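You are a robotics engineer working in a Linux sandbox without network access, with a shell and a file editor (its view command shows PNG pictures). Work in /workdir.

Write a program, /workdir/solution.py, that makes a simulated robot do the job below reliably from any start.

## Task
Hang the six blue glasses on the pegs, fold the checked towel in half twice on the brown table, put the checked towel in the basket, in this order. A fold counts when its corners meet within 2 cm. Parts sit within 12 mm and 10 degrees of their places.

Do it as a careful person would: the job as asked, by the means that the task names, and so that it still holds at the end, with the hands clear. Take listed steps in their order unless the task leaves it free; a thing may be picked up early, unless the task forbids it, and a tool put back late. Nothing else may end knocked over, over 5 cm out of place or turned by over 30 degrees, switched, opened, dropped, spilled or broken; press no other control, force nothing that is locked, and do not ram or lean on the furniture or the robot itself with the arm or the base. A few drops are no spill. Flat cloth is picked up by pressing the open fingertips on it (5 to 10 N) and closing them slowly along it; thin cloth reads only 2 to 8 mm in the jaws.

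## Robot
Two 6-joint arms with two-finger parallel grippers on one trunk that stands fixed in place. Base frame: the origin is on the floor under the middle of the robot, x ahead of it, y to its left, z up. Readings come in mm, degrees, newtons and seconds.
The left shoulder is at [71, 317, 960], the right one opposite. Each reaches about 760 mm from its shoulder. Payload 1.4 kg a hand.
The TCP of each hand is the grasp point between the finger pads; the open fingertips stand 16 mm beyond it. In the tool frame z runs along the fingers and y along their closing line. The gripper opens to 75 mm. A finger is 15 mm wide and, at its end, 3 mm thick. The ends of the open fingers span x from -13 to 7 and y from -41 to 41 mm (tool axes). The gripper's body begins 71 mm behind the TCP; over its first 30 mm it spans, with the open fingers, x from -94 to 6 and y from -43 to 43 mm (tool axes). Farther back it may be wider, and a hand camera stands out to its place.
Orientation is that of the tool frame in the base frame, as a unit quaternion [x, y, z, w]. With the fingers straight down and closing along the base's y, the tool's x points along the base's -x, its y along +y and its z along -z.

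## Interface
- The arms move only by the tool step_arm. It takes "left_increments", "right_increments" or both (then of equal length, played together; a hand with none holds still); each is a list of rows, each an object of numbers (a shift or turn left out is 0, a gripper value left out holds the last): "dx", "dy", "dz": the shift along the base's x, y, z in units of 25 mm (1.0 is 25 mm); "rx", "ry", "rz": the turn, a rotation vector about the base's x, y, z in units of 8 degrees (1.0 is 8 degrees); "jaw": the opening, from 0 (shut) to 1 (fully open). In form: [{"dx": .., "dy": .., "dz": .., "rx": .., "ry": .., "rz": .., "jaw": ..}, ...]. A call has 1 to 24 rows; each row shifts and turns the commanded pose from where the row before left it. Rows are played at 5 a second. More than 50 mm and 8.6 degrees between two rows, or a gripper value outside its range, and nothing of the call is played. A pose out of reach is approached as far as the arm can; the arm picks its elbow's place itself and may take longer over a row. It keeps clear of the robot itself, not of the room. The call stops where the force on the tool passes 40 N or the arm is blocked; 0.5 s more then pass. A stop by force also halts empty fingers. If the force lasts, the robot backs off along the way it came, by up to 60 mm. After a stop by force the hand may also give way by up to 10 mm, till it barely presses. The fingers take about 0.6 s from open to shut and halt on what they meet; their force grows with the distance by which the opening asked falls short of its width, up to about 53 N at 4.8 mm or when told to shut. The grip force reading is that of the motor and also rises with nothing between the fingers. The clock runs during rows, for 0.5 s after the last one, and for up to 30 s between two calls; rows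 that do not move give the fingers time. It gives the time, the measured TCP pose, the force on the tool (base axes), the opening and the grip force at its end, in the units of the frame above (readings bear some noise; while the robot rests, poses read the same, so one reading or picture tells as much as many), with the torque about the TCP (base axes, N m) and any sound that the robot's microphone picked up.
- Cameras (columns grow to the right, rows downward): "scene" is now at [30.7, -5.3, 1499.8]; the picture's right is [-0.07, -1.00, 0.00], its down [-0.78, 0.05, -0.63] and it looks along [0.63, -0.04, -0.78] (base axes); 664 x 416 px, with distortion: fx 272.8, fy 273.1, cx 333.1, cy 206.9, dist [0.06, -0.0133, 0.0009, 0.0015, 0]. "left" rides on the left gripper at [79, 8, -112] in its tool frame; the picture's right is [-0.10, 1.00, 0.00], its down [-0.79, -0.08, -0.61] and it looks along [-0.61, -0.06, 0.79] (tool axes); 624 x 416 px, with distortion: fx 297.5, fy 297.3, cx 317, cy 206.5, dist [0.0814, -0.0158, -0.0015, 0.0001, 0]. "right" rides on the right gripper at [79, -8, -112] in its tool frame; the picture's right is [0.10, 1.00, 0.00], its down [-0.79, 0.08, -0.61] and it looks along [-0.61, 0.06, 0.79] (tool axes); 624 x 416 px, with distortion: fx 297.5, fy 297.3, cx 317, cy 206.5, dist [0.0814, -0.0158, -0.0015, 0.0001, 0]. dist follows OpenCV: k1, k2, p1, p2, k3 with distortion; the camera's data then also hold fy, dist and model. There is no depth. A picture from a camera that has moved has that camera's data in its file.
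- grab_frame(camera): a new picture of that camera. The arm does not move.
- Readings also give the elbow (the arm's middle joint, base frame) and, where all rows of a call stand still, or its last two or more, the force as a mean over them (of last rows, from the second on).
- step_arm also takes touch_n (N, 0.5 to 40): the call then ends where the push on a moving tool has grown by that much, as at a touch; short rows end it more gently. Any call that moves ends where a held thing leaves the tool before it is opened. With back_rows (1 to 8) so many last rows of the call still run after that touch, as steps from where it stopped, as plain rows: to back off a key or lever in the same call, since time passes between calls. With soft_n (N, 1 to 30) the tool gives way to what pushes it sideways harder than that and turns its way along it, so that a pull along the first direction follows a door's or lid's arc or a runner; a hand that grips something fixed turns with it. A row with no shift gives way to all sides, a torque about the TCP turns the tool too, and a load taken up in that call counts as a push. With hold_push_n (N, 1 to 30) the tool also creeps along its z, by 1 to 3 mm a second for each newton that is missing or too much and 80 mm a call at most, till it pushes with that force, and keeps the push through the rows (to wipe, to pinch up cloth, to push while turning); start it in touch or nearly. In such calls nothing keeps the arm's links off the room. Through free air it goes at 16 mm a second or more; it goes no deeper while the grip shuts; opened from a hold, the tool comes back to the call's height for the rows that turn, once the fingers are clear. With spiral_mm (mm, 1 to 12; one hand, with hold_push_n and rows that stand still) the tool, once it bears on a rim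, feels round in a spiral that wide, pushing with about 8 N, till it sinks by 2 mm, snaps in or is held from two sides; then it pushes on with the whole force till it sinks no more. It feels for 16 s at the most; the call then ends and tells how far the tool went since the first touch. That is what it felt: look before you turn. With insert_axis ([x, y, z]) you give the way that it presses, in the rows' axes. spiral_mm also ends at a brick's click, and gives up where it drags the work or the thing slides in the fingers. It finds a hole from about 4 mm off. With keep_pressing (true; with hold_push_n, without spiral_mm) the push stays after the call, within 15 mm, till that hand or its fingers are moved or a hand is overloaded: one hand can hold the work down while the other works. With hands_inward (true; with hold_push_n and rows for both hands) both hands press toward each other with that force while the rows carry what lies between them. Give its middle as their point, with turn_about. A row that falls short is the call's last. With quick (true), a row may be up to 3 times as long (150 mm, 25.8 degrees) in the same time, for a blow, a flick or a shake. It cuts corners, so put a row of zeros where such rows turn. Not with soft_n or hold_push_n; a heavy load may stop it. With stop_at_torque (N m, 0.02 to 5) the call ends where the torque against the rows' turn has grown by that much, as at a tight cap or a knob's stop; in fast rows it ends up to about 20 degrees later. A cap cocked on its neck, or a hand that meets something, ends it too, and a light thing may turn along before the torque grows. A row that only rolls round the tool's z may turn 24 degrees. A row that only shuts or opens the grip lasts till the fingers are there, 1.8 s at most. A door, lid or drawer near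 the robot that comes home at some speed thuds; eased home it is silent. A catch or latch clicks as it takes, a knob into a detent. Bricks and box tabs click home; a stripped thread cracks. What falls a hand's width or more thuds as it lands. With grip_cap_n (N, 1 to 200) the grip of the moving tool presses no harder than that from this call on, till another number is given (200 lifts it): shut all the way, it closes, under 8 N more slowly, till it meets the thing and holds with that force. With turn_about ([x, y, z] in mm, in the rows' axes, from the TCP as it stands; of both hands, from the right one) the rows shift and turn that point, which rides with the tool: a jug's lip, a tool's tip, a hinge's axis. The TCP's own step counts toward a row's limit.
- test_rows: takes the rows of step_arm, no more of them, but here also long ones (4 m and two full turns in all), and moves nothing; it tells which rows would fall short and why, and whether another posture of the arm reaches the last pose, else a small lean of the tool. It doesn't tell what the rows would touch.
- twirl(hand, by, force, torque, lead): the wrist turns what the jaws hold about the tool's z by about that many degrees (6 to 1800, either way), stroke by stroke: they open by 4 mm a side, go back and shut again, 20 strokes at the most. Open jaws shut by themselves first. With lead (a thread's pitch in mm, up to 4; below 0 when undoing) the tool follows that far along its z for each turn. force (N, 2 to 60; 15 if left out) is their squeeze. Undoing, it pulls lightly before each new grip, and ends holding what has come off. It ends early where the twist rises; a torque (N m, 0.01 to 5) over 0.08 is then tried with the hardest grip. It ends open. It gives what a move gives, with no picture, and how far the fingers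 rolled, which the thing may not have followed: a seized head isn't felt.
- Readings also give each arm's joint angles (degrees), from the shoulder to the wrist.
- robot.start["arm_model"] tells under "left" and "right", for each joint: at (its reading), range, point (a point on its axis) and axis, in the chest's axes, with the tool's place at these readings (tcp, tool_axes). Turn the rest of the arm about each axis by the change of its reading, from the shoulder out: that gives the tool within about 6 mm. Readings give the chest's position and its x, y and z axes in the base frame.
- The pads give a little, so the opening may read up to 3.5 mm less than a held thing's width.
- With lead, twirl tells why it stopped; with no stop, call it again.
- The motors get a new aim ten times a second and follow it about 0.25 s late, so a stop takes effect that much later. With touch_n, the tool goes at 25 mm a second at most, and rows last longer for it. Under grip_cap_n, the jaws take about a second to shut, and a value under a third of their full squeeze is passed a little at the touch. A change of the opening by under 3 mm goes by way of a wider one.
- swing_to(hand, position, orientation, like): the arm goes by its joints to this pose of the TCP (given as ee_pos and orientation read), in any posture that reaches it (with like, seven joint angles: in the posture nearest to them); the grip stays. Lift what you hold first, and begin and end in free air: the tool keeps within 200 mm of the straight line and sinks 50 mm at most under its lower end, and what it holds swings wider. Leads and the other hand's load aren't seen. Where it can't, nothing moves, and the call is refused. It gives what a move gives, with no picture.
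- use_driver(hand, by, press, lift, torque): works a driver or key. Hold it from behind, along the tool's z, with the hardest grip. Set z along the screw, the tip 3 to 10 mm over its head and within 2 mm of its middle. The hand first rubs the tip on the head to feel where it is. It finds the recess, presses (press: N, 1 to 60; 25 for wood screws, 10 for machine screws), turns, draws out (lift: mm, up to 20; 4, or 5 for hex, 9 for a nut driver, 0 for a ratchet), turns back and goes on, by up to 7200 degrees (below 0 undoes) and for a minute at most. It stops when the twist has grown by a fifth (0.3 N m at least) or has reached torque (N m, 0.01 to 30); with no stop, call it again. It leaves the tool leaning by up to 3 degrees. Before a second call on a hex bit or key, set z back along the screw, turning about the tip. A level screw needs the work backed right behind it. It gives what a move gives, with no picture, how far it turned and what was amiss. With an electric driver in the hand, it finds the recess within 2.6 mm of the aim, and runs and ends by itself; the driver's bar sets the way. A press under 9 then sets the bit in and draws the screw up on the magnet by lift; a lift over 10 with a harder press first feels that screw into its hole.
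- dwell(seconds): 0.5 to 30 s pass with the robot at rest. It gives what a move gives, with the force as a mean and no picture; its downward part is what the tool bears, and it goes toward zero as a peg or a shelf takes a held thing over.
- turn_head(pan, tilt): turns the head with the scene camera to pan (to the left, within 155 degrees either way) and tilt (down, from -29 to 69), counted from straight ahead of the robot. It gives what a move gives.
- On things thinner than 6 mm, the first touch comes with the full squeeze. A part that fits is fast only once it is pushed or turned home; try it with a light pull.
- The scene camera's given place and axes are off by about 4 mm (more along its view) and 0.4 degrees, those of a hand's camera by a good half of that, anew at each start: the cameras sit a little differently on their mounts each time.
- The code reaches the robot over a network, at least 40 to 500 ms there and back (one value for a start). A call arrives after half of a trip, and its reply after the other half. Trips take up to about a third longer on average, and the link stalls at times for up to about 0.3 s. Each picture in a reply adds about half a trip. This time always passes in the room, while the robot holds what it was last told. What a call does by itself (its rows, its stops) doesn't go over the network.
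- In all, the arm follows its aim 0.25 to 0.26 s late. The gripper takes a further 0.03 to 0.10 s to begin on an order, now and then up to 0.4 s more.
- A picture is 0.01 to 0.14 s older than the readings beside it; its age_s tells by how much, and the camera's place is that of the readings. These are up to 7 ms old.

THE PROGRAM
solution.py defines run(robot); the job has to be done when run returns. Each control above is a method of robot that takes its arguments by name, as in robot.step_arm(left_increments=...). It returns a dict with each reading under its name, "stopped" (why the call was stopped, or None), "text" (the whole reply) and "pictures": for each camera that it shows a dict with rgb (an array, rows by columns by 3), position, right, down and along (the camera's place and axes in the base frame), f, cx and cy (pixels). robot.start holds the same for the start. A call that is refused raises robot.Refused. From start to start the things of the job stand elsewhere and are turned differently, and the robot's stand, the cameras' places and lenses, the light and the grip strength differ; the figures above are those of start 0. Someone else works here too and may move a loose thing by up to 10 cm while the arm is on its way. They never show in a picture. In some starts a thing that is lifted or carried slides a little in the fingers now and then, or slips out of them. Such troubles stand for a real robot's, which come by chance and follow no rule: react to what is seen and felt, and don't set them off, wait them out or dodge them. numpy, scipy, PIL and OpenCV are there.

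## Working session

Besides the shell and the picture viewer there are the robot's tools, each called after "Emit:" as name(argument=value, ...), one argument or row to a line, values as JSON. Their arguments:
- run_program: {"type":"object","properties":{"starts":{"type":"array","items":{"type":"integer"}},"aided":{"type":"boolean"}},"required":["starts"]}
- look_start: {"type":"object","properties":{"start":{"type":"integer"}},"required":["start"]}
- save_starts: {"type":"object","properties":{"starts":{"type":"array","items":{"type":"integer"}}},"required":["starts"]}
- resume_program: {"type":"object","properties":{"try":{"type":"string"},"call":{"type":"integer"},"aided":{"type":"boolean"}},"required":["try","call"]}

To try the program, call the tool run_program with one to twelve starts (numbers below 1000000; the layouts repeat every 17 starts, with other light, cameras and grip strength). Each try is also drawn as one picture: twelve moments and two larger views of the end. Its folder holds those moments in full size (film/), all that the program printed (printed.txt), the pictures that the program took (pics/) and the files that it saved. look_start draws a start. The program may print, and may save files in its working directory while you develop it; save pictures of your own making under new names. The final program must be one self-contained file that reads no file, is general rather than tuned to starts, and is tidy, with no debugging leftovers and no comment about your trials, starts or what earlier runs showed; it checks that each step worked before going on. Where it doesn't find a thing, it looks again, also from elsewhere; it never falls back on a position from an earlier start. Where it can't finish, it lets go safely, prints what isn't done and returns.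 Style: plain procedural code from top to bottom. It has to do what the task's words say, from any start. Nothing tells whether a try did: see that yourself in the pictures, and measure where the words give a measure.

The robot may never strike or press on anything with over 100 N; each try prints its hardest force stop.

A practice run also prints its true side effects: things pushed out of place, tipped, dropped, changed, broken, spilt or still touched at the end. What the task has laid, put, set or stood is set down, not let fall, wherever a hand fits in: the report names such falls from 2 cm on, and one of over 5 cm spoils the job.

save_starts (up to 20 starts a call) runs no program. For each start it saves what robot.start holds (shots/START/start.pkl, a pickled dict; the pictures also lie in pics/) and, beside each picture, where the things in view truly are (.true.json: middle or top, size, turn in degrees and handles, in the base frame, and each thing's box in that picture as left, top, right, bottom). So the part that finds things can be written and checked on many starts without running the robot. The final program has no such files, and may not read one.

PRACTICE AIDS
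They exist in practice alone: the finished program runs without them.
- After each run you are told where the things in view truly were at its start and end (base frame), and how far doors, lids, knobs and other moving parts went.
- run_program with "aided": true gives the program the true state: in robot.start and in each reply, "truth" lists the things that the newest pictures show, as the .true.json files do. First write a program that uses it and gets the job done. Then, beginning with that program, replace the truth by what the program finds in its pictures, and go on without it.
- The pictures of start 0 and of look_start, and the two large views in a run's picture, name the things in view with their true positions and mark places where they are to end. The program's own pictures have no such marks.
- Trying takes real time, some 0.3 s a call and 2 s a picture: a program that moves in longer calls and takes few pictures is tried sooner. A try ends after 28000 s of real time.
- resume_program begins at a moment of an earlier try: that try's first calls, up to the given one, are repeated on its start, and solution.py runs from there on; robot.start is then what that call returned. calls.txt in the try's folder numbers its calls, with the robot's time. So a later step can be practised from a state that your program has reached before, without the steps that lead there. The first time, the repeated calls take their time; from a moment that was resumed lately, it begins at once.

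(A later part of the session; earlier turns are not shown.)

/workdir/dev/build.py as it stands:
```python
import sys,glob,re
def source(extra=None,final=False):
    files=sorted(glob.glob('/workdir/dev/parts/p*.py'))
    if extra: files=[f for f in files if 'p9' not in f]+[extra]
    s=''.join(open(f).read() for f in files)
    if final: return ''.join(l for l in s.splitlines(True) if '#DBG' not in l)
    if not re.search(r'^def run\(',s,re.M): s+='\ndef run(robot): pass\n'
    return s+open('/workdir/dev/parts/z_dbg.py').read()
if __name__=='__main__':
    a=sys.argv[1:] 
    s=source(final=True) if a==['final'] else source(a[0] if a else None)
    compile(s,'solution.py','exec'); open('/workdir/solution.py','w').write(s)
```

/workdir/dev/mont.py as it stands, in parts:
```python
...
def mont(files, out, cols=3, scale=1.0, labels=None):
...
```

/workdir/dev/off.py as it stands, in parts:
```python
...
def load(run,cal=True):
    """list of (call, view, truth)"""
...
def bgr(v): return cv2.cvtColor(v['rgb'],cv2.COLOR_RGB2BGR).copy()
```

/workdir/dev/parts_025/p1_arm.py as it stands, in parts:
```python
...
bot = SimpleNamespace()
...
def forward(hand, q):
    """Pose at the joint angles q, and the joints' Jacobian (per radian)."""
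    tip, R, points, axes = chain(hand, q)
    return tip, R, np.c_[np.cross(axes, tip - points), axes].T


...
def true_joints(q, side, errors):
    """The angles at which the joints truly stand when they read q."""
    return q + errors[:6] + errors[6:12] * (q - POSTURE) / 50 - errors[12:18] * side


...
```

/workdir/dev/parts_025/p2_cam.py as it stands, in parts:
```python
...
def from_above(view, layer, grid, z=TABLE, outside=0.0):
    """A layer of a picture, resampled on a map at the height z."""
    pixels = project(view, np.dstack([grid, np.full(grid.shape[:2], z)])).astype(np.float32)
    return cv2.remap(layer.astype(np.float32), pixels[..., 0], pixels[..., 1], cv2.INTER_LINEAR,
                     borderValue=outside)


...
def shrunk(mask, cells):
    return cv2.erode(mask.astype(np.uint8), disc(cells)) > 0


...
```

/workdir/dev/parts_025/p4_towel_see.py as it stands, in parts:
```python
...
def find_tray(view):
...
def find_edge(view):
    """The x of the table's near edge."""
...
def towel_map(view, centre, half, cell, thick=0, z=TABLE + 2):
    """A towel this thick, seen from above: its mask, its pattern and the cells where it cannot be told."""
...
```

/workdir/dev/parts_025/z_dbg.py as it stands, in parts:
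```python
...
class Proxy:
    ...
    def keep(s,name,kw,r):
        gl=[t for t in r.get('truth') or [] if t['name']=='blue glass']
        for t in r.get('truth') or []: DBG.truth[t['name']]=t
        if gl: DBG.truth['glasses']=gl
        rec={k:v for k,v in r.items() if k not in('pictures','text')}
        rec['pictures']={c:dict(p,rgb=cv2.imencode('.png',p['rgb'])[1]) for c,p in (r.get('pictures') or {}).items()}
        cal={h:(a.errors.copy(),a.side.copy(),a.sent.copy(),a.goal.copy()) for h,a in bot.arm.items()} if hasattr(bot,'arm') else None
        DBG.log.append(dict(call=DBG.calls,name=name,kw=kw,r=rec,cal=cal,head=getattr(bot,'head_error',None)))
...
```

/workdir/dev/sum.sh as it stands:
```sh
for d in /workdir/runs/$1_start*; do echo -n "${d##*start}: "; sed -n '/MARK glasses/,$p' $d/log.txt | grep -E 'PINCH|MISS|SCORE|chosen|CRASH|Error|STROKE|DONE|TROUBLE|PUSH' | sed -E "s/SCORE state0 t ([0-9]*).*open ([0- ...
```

View /workdir/dev/m2.png

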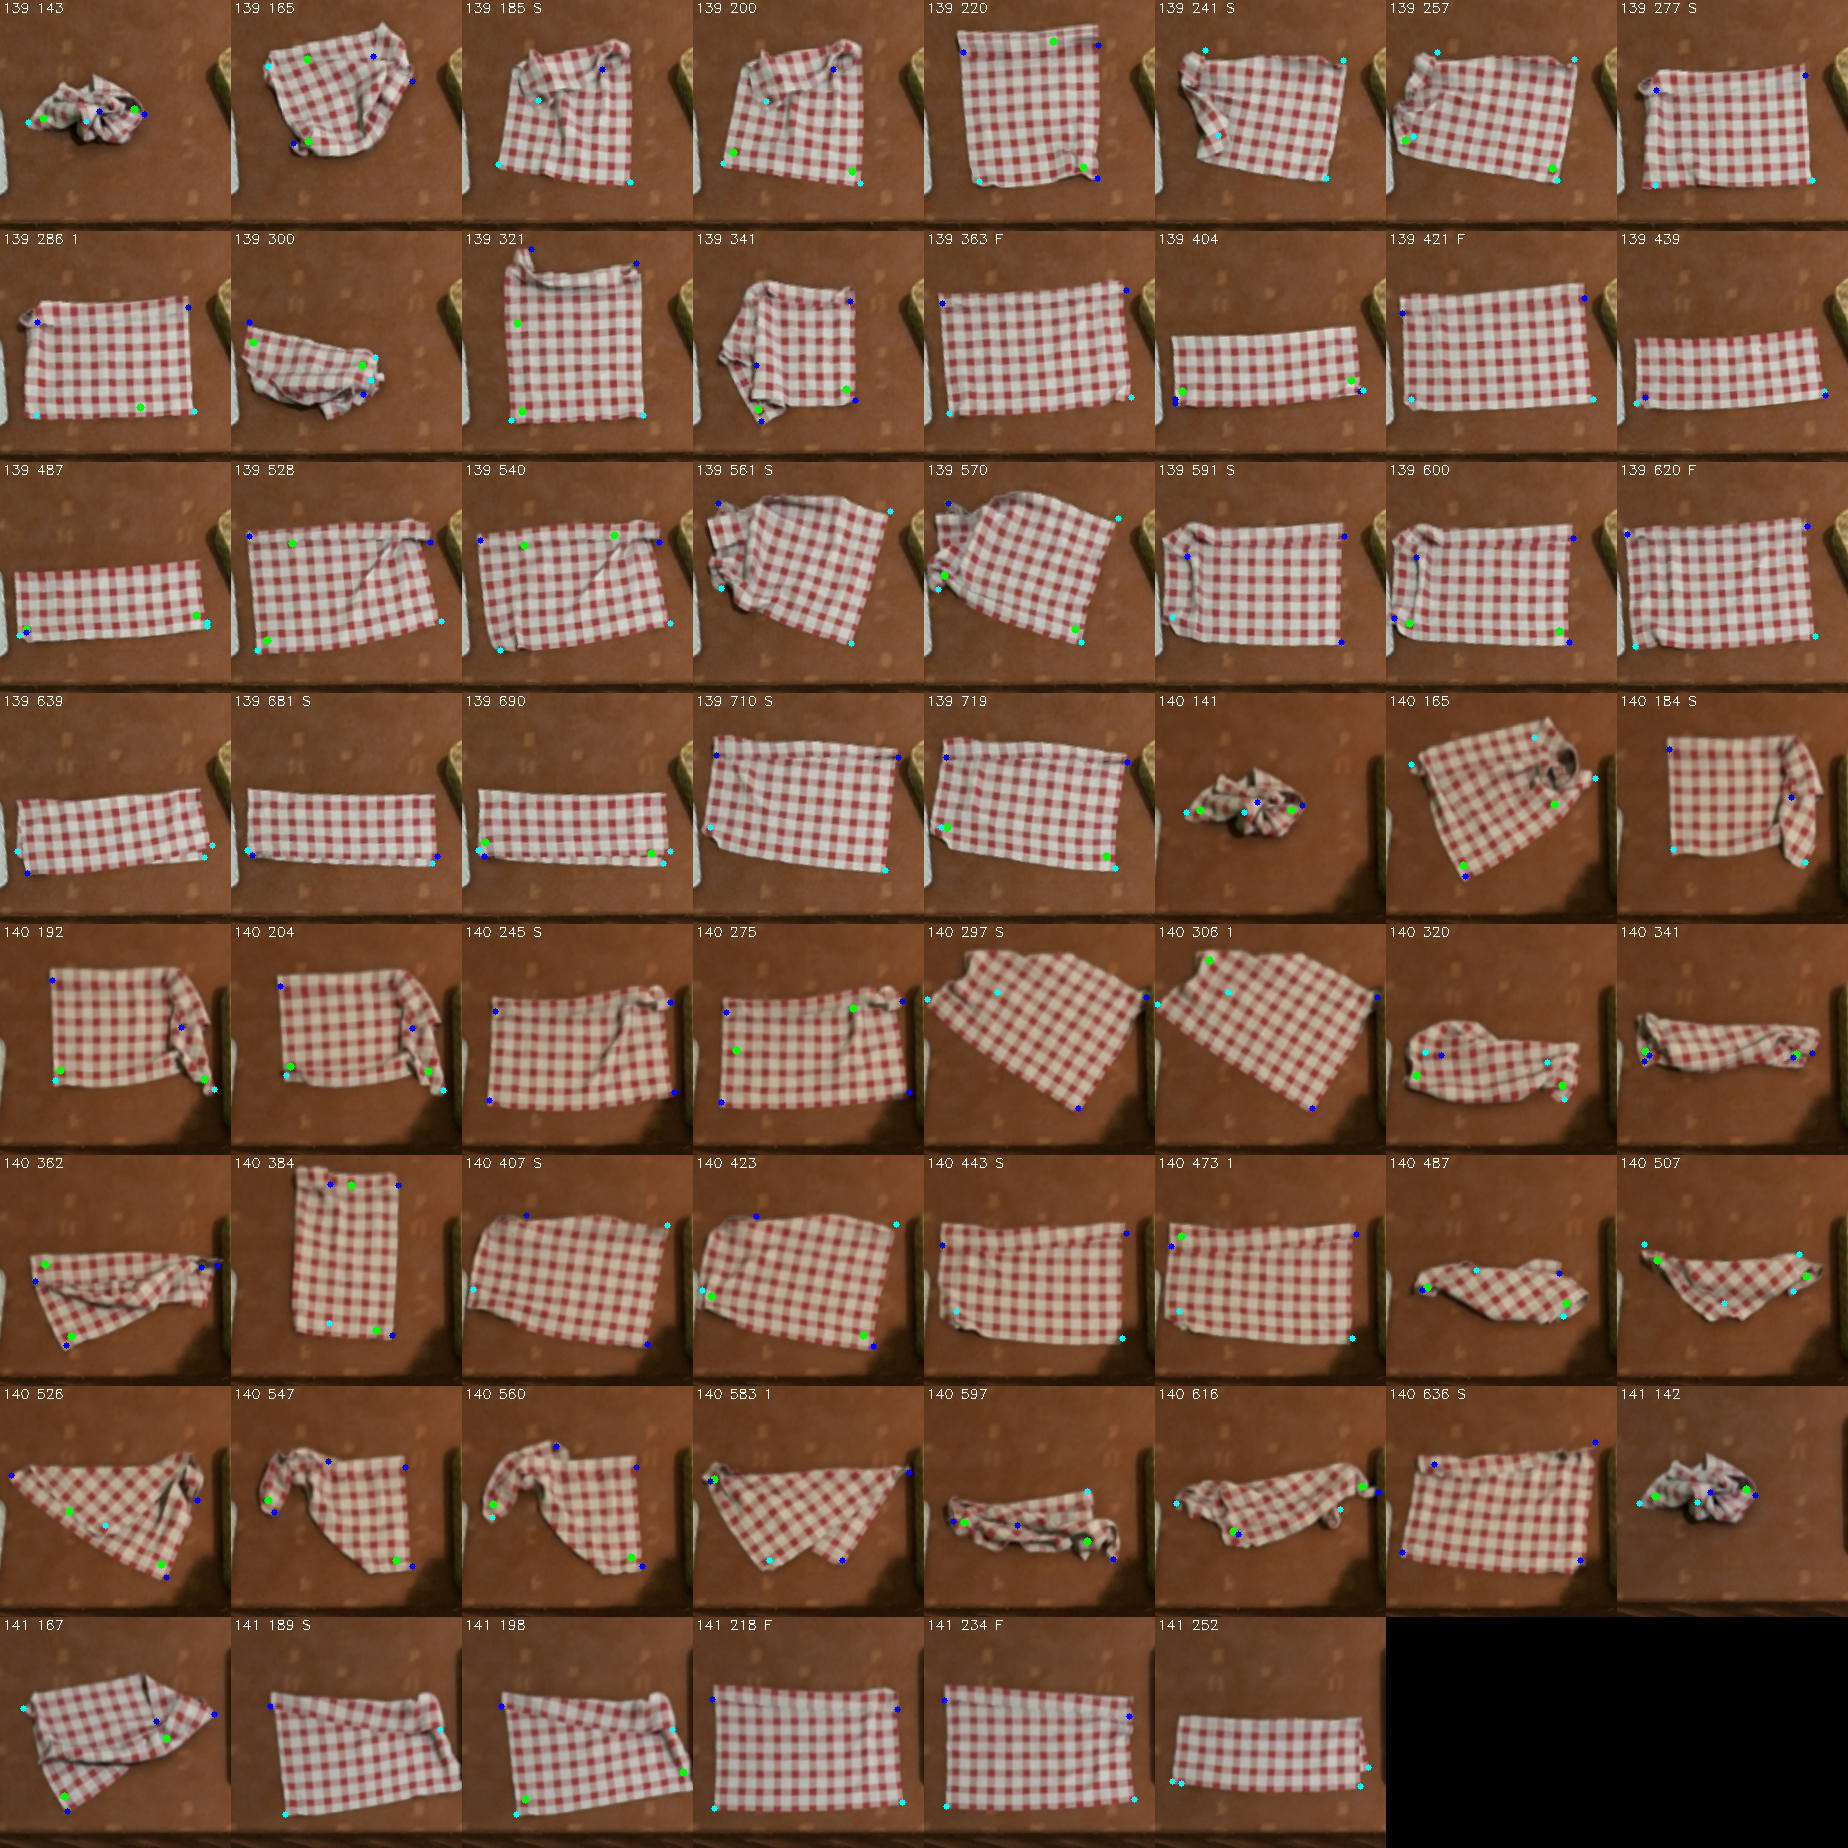

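View /workdir/dev/m1.png

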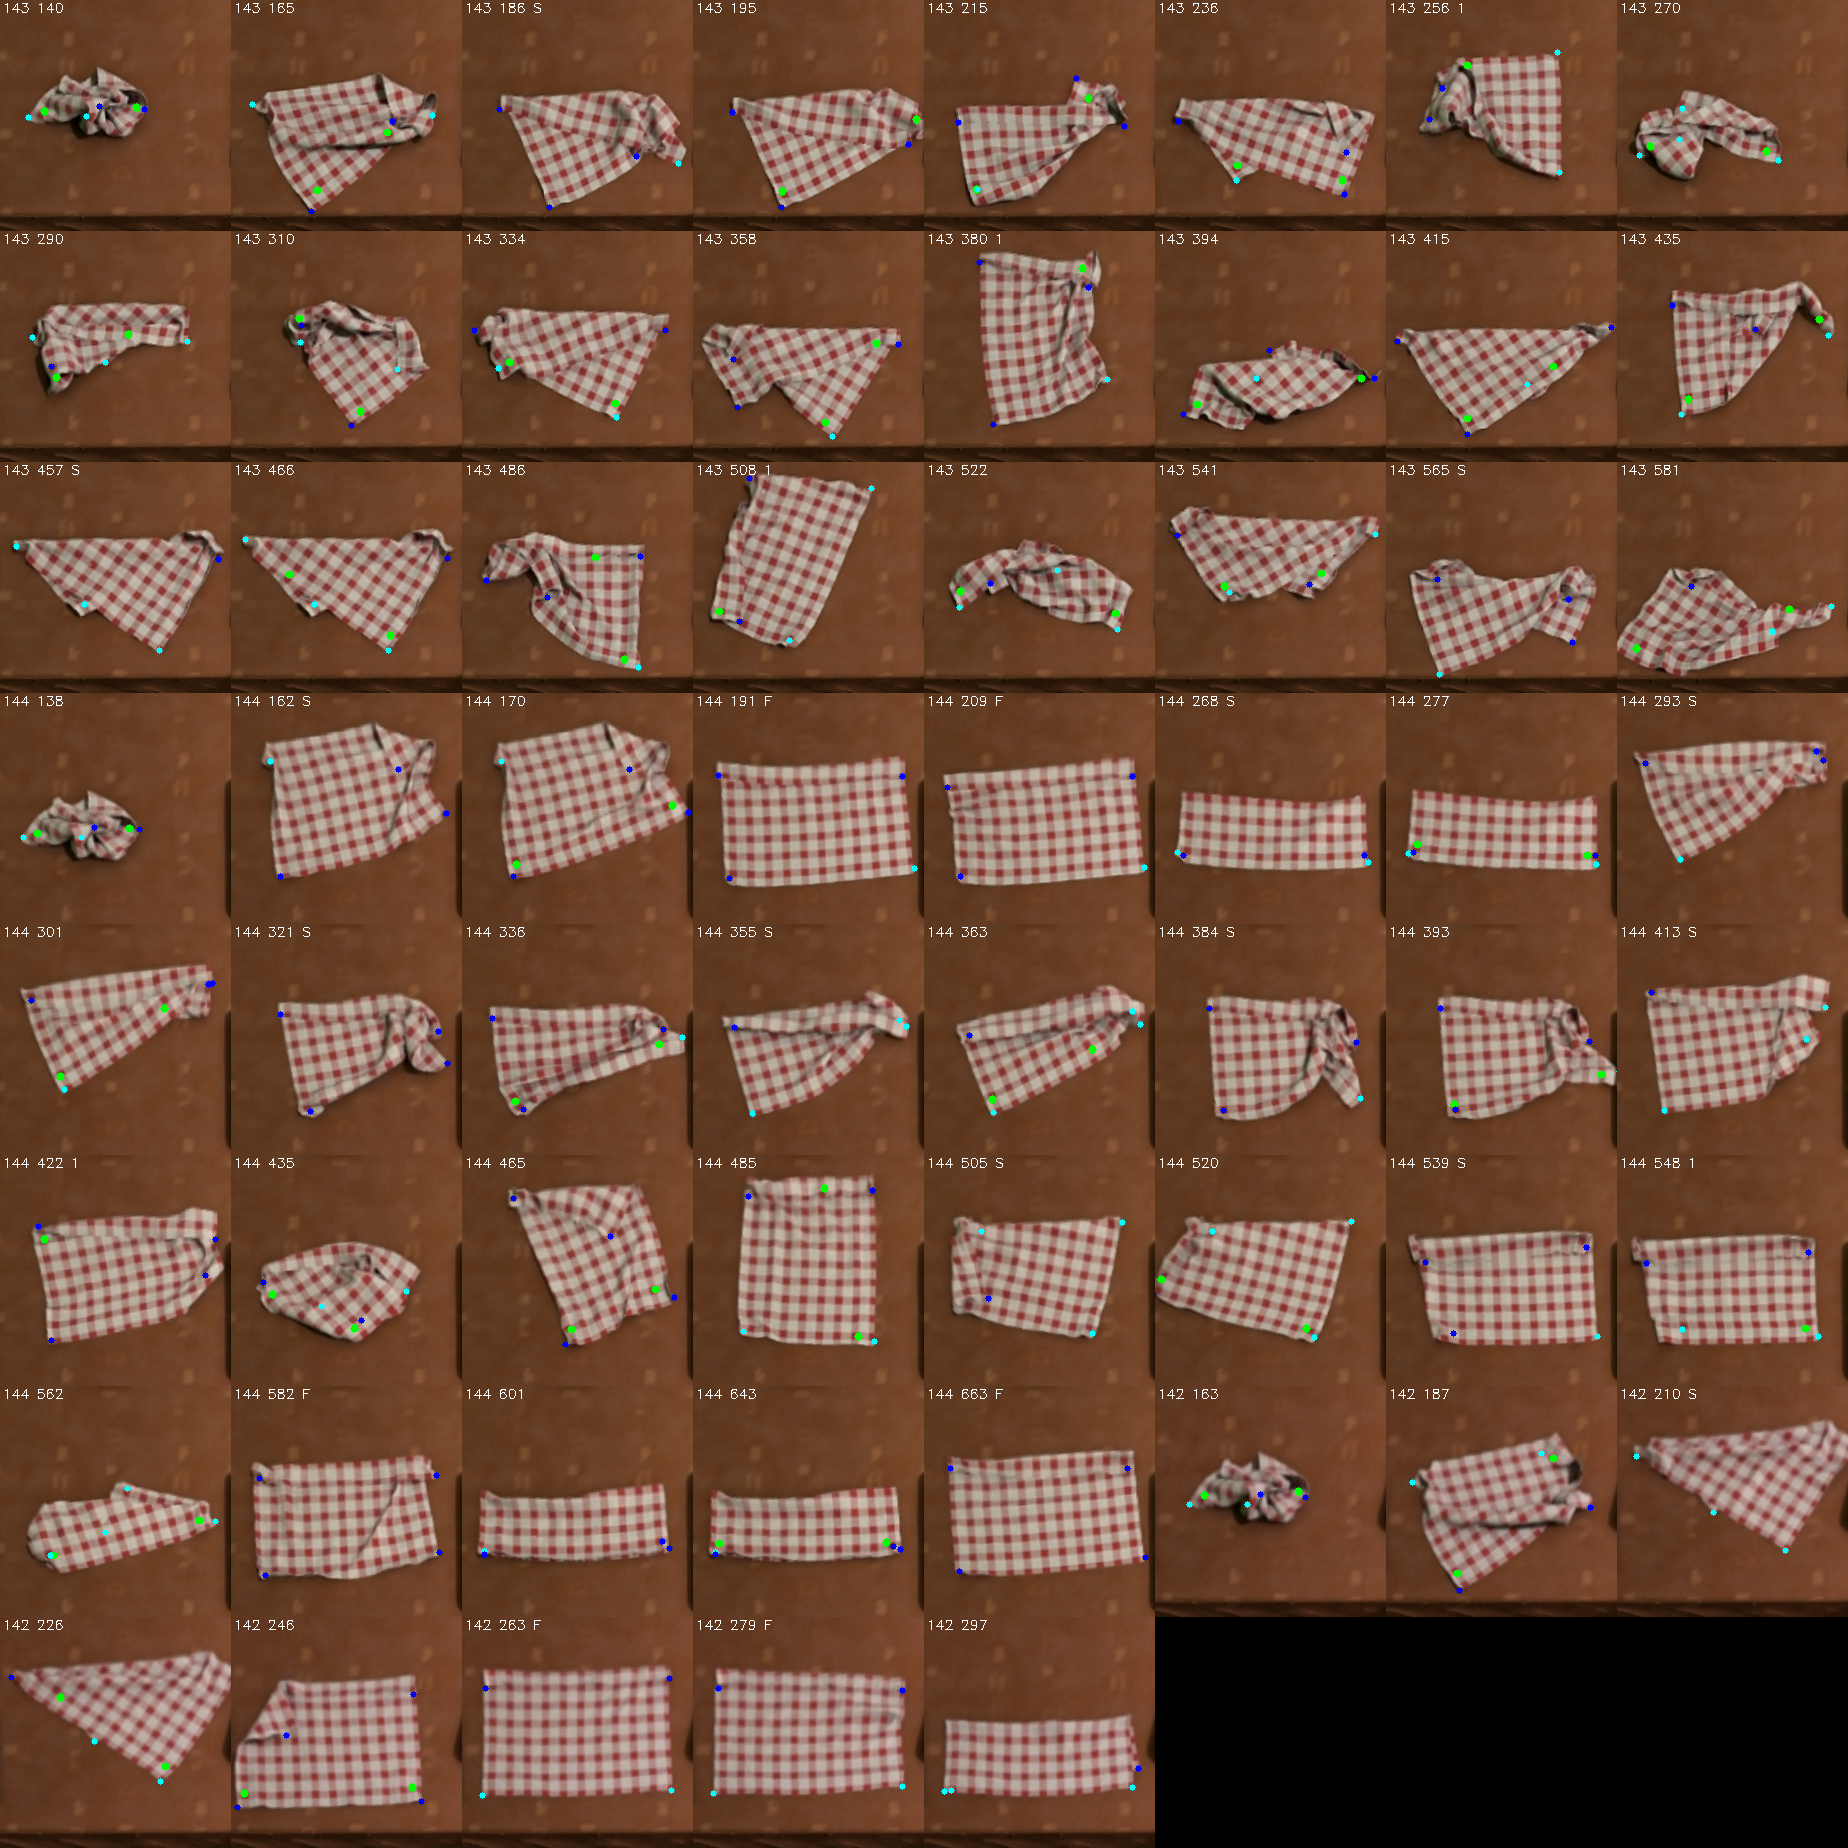

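```bash
cd /workdir/runs; for s in 138 139 141 142 144 147; do echo "== $s"; sed -n '/MARK glasses/,$p' 025_start$s/log.txt | grep -E 'VARIANT|OFFSETS|SCORE state[12]|scoop|pull|PINCH \{.left.: [0-9.]*\}|PINCH \{.right.: [0-9.]*\}|jammed|MISS an edge' | sed -E "s/array//g; s/'left': /L/g; s/'right': /R/g; s/OFFSETS.*true/OFF/; s/VARIANT //; s/SCORE (state.) t ([0-9]*).*rel/\n\1@\2/; s/open .*top//; s/MISS an edge.*/EDGE/; s/, +/,/g; s/[()]//g" | tr '\n' ';' | sed 's/;;/\n/g' | cut -c1-700; echo; done
```

```text
== 138
PINCH {R2.3};PINCH {L1.8};PINCH {L2.3};fold1 opening 30
state1@1198 [[5,-193,1],[-13,175,10],[1,191,5],[9,-175,16]]  770.0;OFF {L[13.1,16.4],R[ 5.9,17.4]};nudge 8;OFF {L[10.7,13.2],R[ 7.1,19.4]};nudge 8;OFF {L[6. ,8.1],R[ 6. ,18.5]};nudge 8;OFF {L[6.1,8.1],R[ 4.8,16.6]};nudge 5;

== 139
PINCH {L2.0};fold1 opening 40
state1@723 [[-15,187,7],[10,-183,3],[11,-189,1],[-7,187,4]]  765.0;EDGE
state1@735 [[-15,187,7],[10,-183,3],[11,-189,1],[-7,187,4]]  765.0;EDGE
state1@746 [[-15,187,7],[10,-183,3],[11,-189,1],[-7,187,4]]  765.0;EDGE
state1@758 [[-15,187,7],[10,-183,3],[11,-189,1],[-7,187,4]]  765.0;fold1 opening 40
state1@836 [[-13,193,1],[11,-183,1],[3,-186,3],[-2,175,3]]  765.0;OFF {L[ 11. ,-17.7],R[-8.3,-2. ]};nudge 8;OFF {L[  5.5,-14.1],R[-8.2,-1.1]};nudge 5;OFF {L[  3.5,-13.1],R[-9.2,-1. ]};nudge 8;OFF {L[  3.5,-14.1],R[-9.2,-1. ]};nudge 5;fold1 opening 30;EDGE;fold1 opening 30;EDGE;fold1 opening 30;EDGE;fold1 opening 40
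state1@1224 [[-33,175,3],[23,-194,1],[-1,-179,1],[11,196,1]]  766.0;OFF {L[-45.8,-18.8],R[ 21.5,-16.5]};nudge 8;OFF {L[-20.7,-14.2],R[ 15.5,-12.6]};nudge 5;OFF {L[ -9.6,-11.9],R[ 15.1,-10.3]};nudge 5;OFF {L[ -8.6,-10.8],R[14.5,-9.7]};nudge 8;

== 141
fold1 opening 30;fold1 opening 40
state1@450 [[-4,196,2],[-13,-179,1],[24,-195,1],[-7,179,1]]  774.0;OFF {L[ 1.2,17.2],R[-36.8,18.1]};nudge 8;OFF {L[ 0.2,13. ],R[-24.7,13.7]};nudge 5;OFF {L[ 1.5,11. ],R[-10.9,11.1]};nudge 5;OFF {L[-0.2,8. ],R[-7.8,9.9]};fold2 opening 44;inset 65;release 16;scoop left az 0.26 tilt 0.0 {L[[4,0],[4,8]]};roll 4;press 15;PINCH {L2.2};pull 43.79 gap 46.21;EDGE
state1@525 [[-10,191,6],[7,-179,1],[18,-192,1],[-14,182,1]]  768.0;EDGE
state1@538 [[-10,191,6],[7,-179,1],[18,-192,1],[-14,182,1]]  768.0;EDGE
state1@550 [[-10,191,6],[7,-179,1],[18,-192,1],[-14,182,1]]  768.0;fold1 opening 40
state1@654 [[-5,190,3],[8,-187,1],[6,-190,3],[-8,186,4]]  764.0;OFF {L[-2.9,-4.2],R[-2.2,-2.8]};fold2 opening 52;inset 45;release 16;scoop left az -3.06 tilt 0.0 {L[[4,-2],[1,2]]};roll 4;press 9;PINCH {L8.9};MISS the plies jammed in the fingers
state1@707 [[0,187,4],[5,-187,1],[1,-186,2],[-7,186,20]]  771.0;OFF {L[-7. ,-1.1],R[-4. ,1.2]};nudge 8;OFF {L[-8.1,-2.1],R[-4. ,1.2]};fold2 opening 44;inset 65;release 16;scoop left az -0.55 tilt 0.0 {L[[10,-7],[2,-5]]};roll 2;press 9;PINCH {L2.6};pull 23.12 gap 66.88
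state2@770 [[0,-5,15],[4,7,1],[2,0,2],[-4,-1,4]]  770.0;basket inset 40;basket drag;scoop right az 2.5 tilt 0.0 {R[[7,-4],[12,8],[9,1],[3,1]]};roll 2;press 9;PINCH {R7.8};MISS the plies jammed in the fingers
state2@823 [[-1,-16,7],[-2,21,1],[5,7,4],[-3,-10,1]]  772.0;basket inset 40;basket drag;scoop right az 5.08 tilt 0.0 {R[[7,-3],[10,34],[16,19],[6,3]]};roll 4;press 15;PINCH {R8.1};MISS the plies jammed in the fingers
state2@874 [[-2,-22,1],[-3,26,1],[6,9,5],[-1,-12,1]]  774.0;basket inset 60;basket hang;scoop right az 4.0 tilt 0.0 {R[[11,-3],[15,45],[22,28],[13,7]]};roll 2;press 9;PINCH {R6.3};MISS the plies jammed in the fingers
state2@924 [[1,-25,1],[-6,29,1],[4,12,4],[0,-16,1]]  773.0;PINCH {L2.6};

== 142
fold1 opening 30;fold1 opening 40
state1@539 [[-14,195,1],[-6,-181,1],[32,-193,5],[-11,180,1]]  774.0;OFF {L[-3.6,14.8],R[-37.3,16.4]};nudge 8;OFF {L[-5.4,13. ],R[-25.2,14.3]};nudge 5;OFF {L[-6.9,7.4],R[-12.1,7.1]};nudge 5;OFF {L[-6.9,7.4],R[-12. ,7.1]};fold2 opening 44;inset 45;release 24;scoop left az 3.01 tilt 0.0 {L[[-2,1],[5,8]]};roll 6;press 15;PINCH {L1.5};pull 79.76 gap 34.93
state2@632 [[11,-30,5],[-1,-43,1],[42,-72,5],[-54,146,1]]  788.0;fold1 opening 30;fold1 opening 30
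state1@842 [[-18,196,1],[-7,-177,5],[26,-189,3],[0,170,1]]  776.0;OFF {L[-18.4,25.3],R[-31.9,14.4]};nudge 5;OFF {L[-14.7,20.7],R[-18.1,10.2]};nudge 5;OFF {L[-15.5,19.1],R[-10.9,7.5]};nudge 5;OFF {L[-15.4,19.1],R[-10.8,7.5]};nudge 5;fold1 opening 30
state1@1005 [[-32,193,1],[3,-181,14],[19,-185,4],[12,173,2]]  772.0;OFF {L[ 43.9,-22.6],R[15.5,-6.2]};nudge 8;OFF {L[ 26.7,-17.3],R[ 7.8,-3.2]};nudge 5;OFF {L[ 20.4,-17.5],R[ 5.8,-2.9]};nudge 8;OFF {L[ 17.3,-17.2],R[ 5.7,-2.9]};nudge 8;fold1 opening 40
state1@1165 [[-5,196,1],[0,-180,16],[3,-188,1],[0,173,1]]  773.0;OFF {L[-7.4,22.6],R[-2.3,8.2]};nudge 5;OFF {L[-7.5,22.5],R[-3.2,9.3]};nudge 8;OFF {L[-8.2,21.5],R[-1.3,8.2]};nudge 8;OFF {L[-8.1,21.5],R[-1.3,8.1]};nudge 8;fold1 opening 30;fold1 opening 40;

== 144
fold1 opening 30;fold1 opening 30
state1@399 [[8,193,1],[2,-182,3],[-10,-189,1],[1,178,11]]  768.0;OFF {L[ -4.9,-15.7],R[-12.4,-6.2]};nudge 5;OFF {L[ -5.1,-15.7],R[-12.4,-6.2]};nudge 5;OFF {L[ -5.5,-14.7],R[-12.4,-6.3]};nudge 5;OFF {L[ -4.7,-13.5],R[-13.4,-6.4]};nudge 8;PINCH {L2.3};PINCH {R2.3};fold1 opening 30
state1@1211 [[1,-189,4],[-5,182,2],[-10,182,25],[15,-174,20]]  775.0;OFF {L[-5. ,-0.4],R[15.3,13.4]};nudge 5;OFF {L[-4. ,0.7],R[12.2,14. ]};nudge 5;OFF {L[-4. ,0.7],R[10.1,14.4]};nudge 8;OFF {L[-4. ,0.7],R[ 9.1,14.6]};nudge 8;fold1 opening 40;

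== 147
fold1 opening 30;fold1 opening 30
state1@559 [[18,195,3],[-2,-180,1],[-10,-192,1],[-5,176,1]]  769.0;OFF {L[-22. ,-21.4],R[ -9. ,-11.5]};nudge 8;OFF {L[-22.4,-20.4],R[-10. ,-11.4]};nudge 5;OFF {L[-17.3,-13.9],R[-11.4,-7.6]};nudge 5;OFF {L[-17. ,-13.8],R[-8.4,-6.7]};nudge 5;fold1 opening 30;fold1 opening 30
state1@805 [[-17,183,1],[-2,-191,1],[5,-186,1],[16,192,1]]  767.0;OFF {L[-32.8,-9.7],R[-7.5,-4.2]};nudge 8;OFF {L[-26.8,-6.9],R[-7.3,-3.4]};nudge 5;OFF {L[-23.8,-6.1],R[-8.2,-2.4]};nudge 8;OFF {L[-21.8,-6.1],R[-8.2,-2.5]};nudge 8;fold1 opening 30
state1@1076 [[-2,189,1],[6,-188,1],[0,-188,2],[-4,186,2]]  763.0;OFF {L[-2. ,-3.1],R[-6. ,0.5]};fold2 opening 52;inset 65;release 24;scoop left az -2.84 tilt 0.0 {L[[4,0],[2,3]]};roll 4;press 9;PINCH {L3.0};pull 52.77 gap 37.23;EDGE
state1@1111 [[-4,186,14],[-2,-188,1],[-13,-180,1],[19,182,18]]  783.0;OFF {L[21.8,-2.4],R[-10.8,8. ]};nudge 5;EDGE
state1@1137 [[0,186,13],[5,-187,1],[-6,-182,1],[0,184,14]]  779.0;OFF {L[-0.4,-2. ],R[-10.8,5.2]};nudge 8;OFF {L[ 0.7,-2. ],R[-9.9,2.4]};nudge 5;OFF {L[ 0.7,-2. ],R[-9.9,2.4]};fold2 opening 44;inset 65;release 24;scoop left az 1.26 tilt 0.0 {L[[16,-12],[17,-10]]};roll 2;press 9;PINCH {L5.9};MISS the plies jammed in the fingers
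state1@1220 [[2,182,5],[8,-186,1],[-3,-183,1],[-8,186,5]]  773.0;
```

```bash
cd /workdir/runs; sed -n '/SCORE state1 t 450/,/fold2 opening/p' 025_start141/log.txt | grep -vE '^ply|folded' | sed -E 's/ real=[0-9]*//; s/ rot\[[^]]*\]//g; s/ held\[[^]]*\]//g; s/ +/ /g' | cut -c1-230 | head -50; for s in 141 142 147; do echo == $s; grep -A1 -E "^PINCH \{'(left|right)': [0-9.]*\}" 025_start$s/log.txt | grep -A1 -B1 look | cut -c1-150; done
```

```text
SCORE state1 t 450.4 xy 392 xyz 392 rel [[-4, 196, 2], [-13, -179, 1], [24, -195, 1], [-7, 179, 1]] open 0.51 top 774.0
 [253] t=454.1 l:[450.8 250.6 903.8] off[-0.9 -3.5 -1.2] F[-5.1, 1.5, -1.1] w75.1/0.1 r:[ 439.6 -106.7 904.3] off[-1.7 1.6 -0.7] F[-5.0, -2.0, -1.9] w74.7/0.0
 [254] look left [[414, 265, 752], [405, -110, 751], [442, -126, 751], [411, 248, 751]] 0.51 774.0
 [255] look right [[414, 265, 752], [405, -110, 751], [442, -126, 751], [411, 248, 751]] 0.51 774.0
OFFSETS {'left': array([ 2.7, 10.6]), 'right': array([-9.1, 10.6])} true {'left': array([ 1.2, 17.2]), 'right': array([-36.8, 18.1])}
VARIANT nudge 8
 [256] t=456.3 l:[423.2 232.4 833.7] off[-4.5 -2. -6.3] F[3.9, -0.4, -0.4] w0.0/39.5 r:[473.8 -85.4 838.9] off[ 3.9 2.3 -1.1] F[-4.5, -2.7, 0.0] w0.0/42.1
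 [257] t=458.3 l:[426.5 231.4 761.8] off[-1.2 -3. -4.2] F[0.1, 0.3, 1.8] w0.0/39.3 r:[470.5 -85.9 767.1] off[0.7 1.9 1.1] F[1.5, -1.1, 1.2] w0.0/41.6
 [258] t=459.5 l:[424.7 231.9 762.8] off[-3. -2.5 -3.2] F[-3.7, 1.4, 0.3] w0.0/39.8
 [259] t=460.8 l:[427.3 232.1 752.6] off[-0.4 -2.3 2.6] F[1.5, -0.6, 6.2] w0.0/39.4 r:[469.8 -85.3 753.2] off[-0. 2.5 3.2] F[0.7, 0.2, 1.3] w0.0/42.1
 [260] t=462.1 l:[427.2 232.5 751.5] off[-0.5 -2. 1.5] F[2.1, -0.9, 14.3] w0.0/39.6 r:[469.7 -85.6 746. ] off[-0.1 2.1 -4. ] F[1.0, -2.4, 7.4] w0.0/42.5
 [261] t=464.5 l:[426.8 230.4 751.4] off[1.7 7.9 1.4] F[0.8, 2.4, 14.7] w0.0/39.2 r:[482.8 -91.8 745.1] off[-24.6 8.2 -4.9] F[-7.6, -0.2, 5.9] w0.0/42.5
SHORT right [ 507.4 -100. 774. ] 5.51 [21.3 71.3 35.5 71.4 90. 28.1]
SHORT right [ 507.4 -100. 786. ] 6.45 [21.3 69.9 35.5 72.5 90. 28.2]
 [262] t=465.8 l:[426.6 220.4 783. ] off[ 1.5 -2.2 -3. ] F[0.0, 0.3, -0.9] w0.0/39.6 r:[505.7 -96.8 787.5] off[-1.8 3.2 1.5] F[1.1, 0.9, -0.8] w0.0/42.8
 [263] t=467.6 l:[450.8 252.8 903.9] off[-0.1 -1.3 -1.1] F[-5.5, 1.7, -0.7] w74.4/0.1 r:[ 436.7 -108.8 905.4] off[-2.4 2. 0.4] F[4.3, 1.1, 1.5] w75.1/0.1
 [264] look left [[412, 261, 752], [417, -114, 751], [442, -126, 751], [411, 248, 751]] 0.5 775.0
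 [265] look right [[412, 261, 752], [417, -114, 751], [442, -126, 751], [411, 248, 751]] 0.5 775.0
OFFSETS {'left': array([3. , 6.7]), 'right': array([-8.7, 6.7])} true {'left': array([ 0.2, 13. ]), 'right': array([-24.7, 13.7])}
VARIANT nudge 5
 [266] t=470.0 l:[421.6 231.3 833.2] off[-4.5 -0.7 -6.8] F[3.9, -1.0, -0.4] w0.0/42.7 r:[473.9 -89.6 837. ] off[-1.1 -1. -2.7] F[0.6, -0.1, 0.9] w0.0/38.0
 [267] t=472.0 l:[425. 229.8 762.8] off[-1.1 -2.2 -3.2] F[0.3, -0.2, 1.2] w0.0/42.4 r:[483. -86.3 767. ] off[0.2 2.7 1. ] F[1.1, 0.5, 1.7] w0.0/37.6
 [268] t=473.2 l:[424.2 230.9 762.8] off[-1.8 -1.1 -3.2] F[-1.9, 1.4, 0.5] w0.0/42.3
 [269] t=474.4 l:[426.1 231.2 752.4] off[-0. -0.7 2.4] F[1.0, -0.8, 7.2] w0.0/42.4 r:[482.3 -86.8 752.5] off[-0.5 2.3 2.5] F[1.7, 0.0, -0.3] w0.0/37.9
 [270] t=475.7 l:[426.3 231.9 751.7] off[ 0.2 -0.1 1.7] F[-0.2, 0.5, 9.8] w0.0/41.6 r:[481.5 -87.3 746.7] off[-1.3 1.8 -3.3] F[3.3, 2.8, 8.4] w0.0/38.6
 [271] t=478.1 l:[425.8 230.1 751.5] off[0.5 7.3 1.5] F[-3.0, 1.8, 8.9] w0.0/42.0 r:[494.9 -93.7 745.2] off[-13.2 4.4 -4.8] F[-6.8, -2.2, 3.2] w0.0/38.0
 [272] t=479.4 l:[427.6 226. 781.3] off[ 2.3 3.1 -4.7] F[0.1, 0.5, -0.8] w0.0/41.6 r:[508.6 -93.1 783. ] off[ 0.5 4.9 -3. ] F[0.6, 1.0, -0.8] w0.0/37.7
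 [273] t=481.2 l:[448.1 256.8 901.8] off[-1.1 4.3 -3.2] F[-4.0, -0.3, -1.2] w75.1/0.0 r:[ 449.2 -111.2 903.7] off[-3. 1.1 -1.3] F[3.5, 2.1, 0.7] w75.1/0.0
 [274] look left [[412, 258, 753], [430, -116, 751], [442, -126, 751], [410, 247, 751]] 0.5 767.0
 [275] look right [[412, 258, 753], [430, -116, 751], [442, -126, 751], [410, 247, 751]] 0.5 767.0
OFFSETS {'left': array([2. , 5.5]), 'right': array([-5.9, 5.5])} true {'left': array([ 1.5, 11. ]), 'right': array([-10.9, 11.1])}
VARIANT nudge 5
 [276] t=483.6 l:[424.1 229.7 833.2] off[-3.6 3.1 -6.8] F[3.8, -1.3, -0.6] w0.0/38.3 r:[489.9 -86.8 839.3] off[ 0.1 -0.1 -0.3] F[-5.0, -2.9, -1.5] w0.0/36.8
 [277] t=485.7 l:[428.2 228. 761.7] off[ 0.5 1.4 -4.3] F[-0.3, -0.6, 0.1] w0.0/38.7 r:[498.6 -83.8 768.7] off[1. 2.9 2.7] F[1.2, 0.9, 1.4] w0.0/37.5
 [278] t=486.9 l:[427.2 225.4 764.3] off[-0.5 -1.2 -1.7] F[-2.8, 0.0, 1.0] w0.0/38.6 r:[494.2 -86.2 763.8] off[-3.4 0.5 -2.2] F[-5.5, -3.2, -0.2] w0.0/37.3
 [279] t=488.1 l:[427.1 225.1 752.4] off[-0.6 -1.5 2.4] F[1.6, -0.7, 6.4] w0.0/39.1 r:[496.4 -85.3 753.5] off[-1.2 1.4 3.5] F[0.6, 0.0, 0.4] w0.0/37.5
 [280] t=489.4 l:[427.1 225.1 751.7] off[-0.6 -1.5 1.7] F[0.8, -0.3, 10.1] w0.0/39.1 r:[496.2 -85.8 745.8] off[-1.4 0.9 -4.2] F[0.2, 0.2, 6.0] w0.0/37.5
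 [281] t=491.8 l:[427.5 223.5 751.9] off[1.4 4.6 1.9] F[0.0, 1.6, 12.9] w0.0/39.0 r:[497.6 -87.7 744.7] off[-11.6 5.7 -5.3] F[-6.5, -1.9, 3.9] w0.0/37.9
 [282] t=493.1 l:[426.6 217. 782. ] off[ 0.5 -2. -4. ] F[0.5, -0.5, -0.8] w0.0/39.1 r:[507.8 -91.1 780. ] off[-1.4 2.2 -6. ] F[-0.8, 1.2, -1.3] w0.0/37.1
 [283] t=494.9 l:[445.8 246.5 900.3] off[-2.5 -1.4 -4.7] F[-3.7, -0.4, -1.1] w74.7/0.0 r:[ 464.5 -110.6 900.7] off[-3.3 1.9 -4.3] F[-0.7, -0.2, -2.3] w75.1/0.1
 [284] look left [[410, 256, 753], [433, -117, 751], [442, -126, 751], [410, 248, 751]] 0.5 764.0
 [285] look right [[410, 256, 753], [433, -117, 751], [442, -126, 751], [410, 248, 751]] 0.5 764.0
OFFSETS {'left': array([1., 7.]), 'right': array([-2.8, 7. ])} true {'left': array([-0.2, 8. ]), 'right': array([-7.8, 9.9])}
MARK strip285 call 285
VARIANT fold2 opening 44
== 141
PINCH {'left': 2.2}
   [295] look left [[424, 248, 779], [429, -108, 751], [440, -122, 751], [423, 248, 761]] 0.48 782.0
--
PINCH {'left': 8.9}
   [378] look left [[406, 240, 783], [414, -116, 751], [410, -116, 752], [402, 232, 792]] 0.47 792.0
--
PINCH {'left': 2.6}
   [418] look left [[402, 269, 776], [410, -96, 751], [406, -93, 752], [399, 262, 787]] 0.47 793.0
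--
PINCH {'right': 7.8}
   [445] look right [[411, -46, 815], [411, -86, 751], [420, -57, 784], [413, -72, 791]] 0.24 815.0
--
PINCH {'right': 8.1}
   [475] look right [[412, -98, 805], [410, -87, 751], [418, -103, 757], [416, -103, 779]] 0.25 805.0
--
PINCH {'right': 6.3}
   [505] look right [[418, -114, 793], [409, -87, 751], [419, -103, 756], [412, -111, 787]] 0.25 793.0
--
== 142
PINCH {'left': 1.5}
   [340] look left [[398, 158, 778], [421, -191, 751], [443, -204, 756], [401, 168, 751]] 0.49 782.0
== 147
PINCH {'left': 3.0}
   [580] look left [[383, 329, 770], [365, -37, 751], [356, -32, 751], [392, 319, 773]] 0.46 786.0
--
PINCH {'left': 5.9}
   [636] look left [[362, 346, 778], [359, 13, 751], [347, 17, 751], [359, 357, 772]] 0.44 785.0
```

```bash
cd /workdir/runs; for s in 137 139 140 141 147 148; do grep -B3 -m2 "MISS an edge" 025_start$s/log.txt | grep -E 'look|MISS' | cut -c1-120; done; cd ../dev; cat t_z.py; cat mont.py
```

```text
   [285] look left [[343, 265, 751], [357, -96, 764], [548, -82, 753], [568, 260, 768]] 0.84 774.0
   [286] look right [[343, 265, 751], [357, -96, 764], [548, -82, 753], [568, 260, 768]] 0.84 774.0
MISS an edge of the towel is not to be seen
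   [292] look left [[343, 265, 751], [357, -96, 764], [548, -82, 753], [568, 260, 768]] 0.84 774.0
   [293] look right [[343, 265, 751], [357, -96, 764], [548, -82, 753], [568, 260, 768]] 0.84 774.0
MISS an edge of the towel is not to be seen
   [384] look left [[408, 271, 757], [433, -99, 753], [434, -105, 751], [416, 271, 754]] 0.49 765.0
   [385] look right [[408, 271, 757], [433, -99, 753], [434, -105, 751], [416, 271, 754]] 0.49 765.0
MISS an edge of the towel is not to be seen
   [391] look left [[408, 271, 757], [433, -99, 753], [434, -105, 751], [416, 271, 754]] 0.49 765.0
   [392] look right [[408, 271, 757], [433, -99, 753], [434, -105, 751], [416, 271, 754]] 0.49 765.0
MISS an edge of the towel is not to be seen
   [226] look left [[345, 114, 753], [362, -256, 758], [542, -248, 755], [523, 101, 753]] 0.76 782.0
   [227] look right [[345, 114, 753], [362, -256, 758], [542, -248, 755], [523, 101, 753]] 0.76 782.0
MISS an edge of the towel is not to be seen
   [233] look left [[345, 114, 753], [362, -256, 758], [542, -248, 755], [523, 101, 753]] 0.76 782.0
   [234] look right [[345, 114, 753], [362, -256, 758], [542, -248, 755], [523, 101, 753]] 0.76 782.0
MISS an edge of the towel is not to be seen
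   [298] look right [[414, 282, 794], [427, -80, 751], [438, -94, 751], [414, 278, 775]] 0.48 803.0
MISS an edge of the towel is not to be seen
   [304] look left [[410, 289, 756], [427, -81, 751], [438, -94, 751], [406, 280, 751]] 0.5 768.0
   [305] look right [[410, 289, 756], [427, -81, 751], [438, -94, 751], [406, 280, 751]] 0.5 768.0
MISS an edge of the towel is not to be seen
   [583] look right [[374, 371, 794], [359, 2, 751], [348, 10, 751], [386, 367, 802]] 0.47 808.0
MISS an edge of the towel is not to be seen
   [598] look left [[354, 375, 763], [359, 2, 751], [348, 7, 751], [354, 373, 764]] 0.49 779.0
   [599] look right [[354, 375, 763], [359, 2, 751], [348, 7, 751], [354, 373, 764]] 0.49 779.0
MISS an edge of the towel is not to be seen
   [439] look left [[540, 166, 754], [543, -172, 758], [353, -200, 754], [329, 171, 751]] 0.85 769.0
   [440] look right [[540, 166, 754], [543, -172, 758], [353, -200, 754], [329, 171, 751]] 0.85 769.0
MISS an edge of the towel is not to be seen
   [446] look left [[540, 166, 754], [543, -172, 758], [353, -200, 754], [329, 171, 751]] 0.85 769.0
   [447] look right [[540, 166, 754], [543, -172, 758], [353, -200, 754], [329, 171, 751]] 0.85 769.0
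MISS an edge of the towel is not to be seen
import sys
from off import *
ims=[];labs=[]
cols=int(sys.argv[1]); x0,y0,x1,y1=map(int,sys.argv[2].split(','))
for a in sys.argv[3:]:
    run,c=a.split(':'); want=set()
    for x in c.split(','):
        lo,hi=(x.split('-')*2)[:2] if '-' in x else (x,x); want|=set(range(int(lo),int(hi)+1))
    for v in load(run):
        if v['call'] in want and v['name']!='scene':
            im=(255*(bgr(v)[y0:y1,x0:x1]/255.)**0.7).astype(np.uint8); k=1560/cols/(x1-x0)
            ims.append(cv2.resize(im,None,fx=k,fy=k,interpolation=cv2.INTER_CUBIC)); labs.append(f"{run[9:]} {v['call']} {v['name']}")
mont(ims,'m1.png',cols,1,labs)
import sys, cv2, numpy as np
def mont(files, out, cols=3, scale=1.0, labels=None):
    ims=[]
    for i,f in enumerate(files):
        im = cv2.imread(f) if isinstance(f,str) else f.copy()
        if scale!=1: im=cv2.resize(im,None,fx=scale,fy=scale,interpolation=cv2.INTER_AREA if scale<1 else cv2.INTER_CUBIC)
        t = labels[i] if labels else (f[-34:] if isinstance(f,str) else str(i))
        cv2.putText(im,t,(4,14),0,0.45,(0,0,0),3); cv2.putText(im,t,(4,14),0,0.45,(255,255,255),1)
        ims.append(im)
    h=max(i.shape[0] for i in ims); w=max(i.shape[1] for i in ims)
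    rows=(len(ims)+cols-1)//cols
    M=np.zeros((rows*h,cols*w,3),np.uint8)
    for k,im in enumerate(ims):
        M[(k//cols)*h:(k//cols)*h+im.shape[0],(k%cols)*w:(k%cols)*w+im.shape[1]]=im
    cv2.imwrite(out,M)
if __name__=='__main__':
    mont(sys.argv[4:],sys.argv[1],int(sys.argv[2]),float(sys.argv[3]))
```

```bash
cd /workdir/dev; cat > t_m.py <<'EOF'
import sys,re
from off import *
# t_m.py cols thick run:calls -> picture and map with mask
cols=int(sys.argv[1]); thick=float(sys.argv[2]); ims=[];labs=[]
for a in sys.argv[3:]:
    run,c=a.split(':'); want=set(map(int,c.split(',')))
    V=load(run); keep=pickle.load(open(f'/workdir/runs/{run}/mark_glasses.pkl','rb'))[1]
    bot.stands,bot.tray=keep['stands'],keep['tray']; sc=[v for v in V if v['name']=='scene'][-1]; bot.edge=find_edge(sc); bot.tray=find_tray(sc)
    for v in V:
        if v['call'] in want:
            c=forward(v['name'],true_joints(v['joints'][v['name']],0,bot.arm[v['name']].errors))[0][:2]
            t=towel_map(v,c,207,1.0,thick); im=from_above(v,bgr(v),t.grid,752+thick).astype(np.uint8)
            im[t.unknown]=im[t.unknown]//2+(60,0,0); im[t.mask&~shrunk(t.mask,1)]=(0,255,0)
            ims+=[bgr(v)[:,104:520],im[::-1,::-1].copy()]; labs+=[f"{run[9:]} {v['call']} {v['name']}",'']
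mont(ims,'m1.png',cols,1560/416/cols,labs)
EOF
python3 t_m.py 4 4 025_start137:285,286 025_start139:384,385 025_start141:298 025_start147:583
```

```text
tray [359.6 439.9   0.8] 0.86
tray [443.8 431.1   4.2] 0.78
tray [451.9 444.3   2.7] 0.52
tray [195.  293.3 -54. ] 0.51
```

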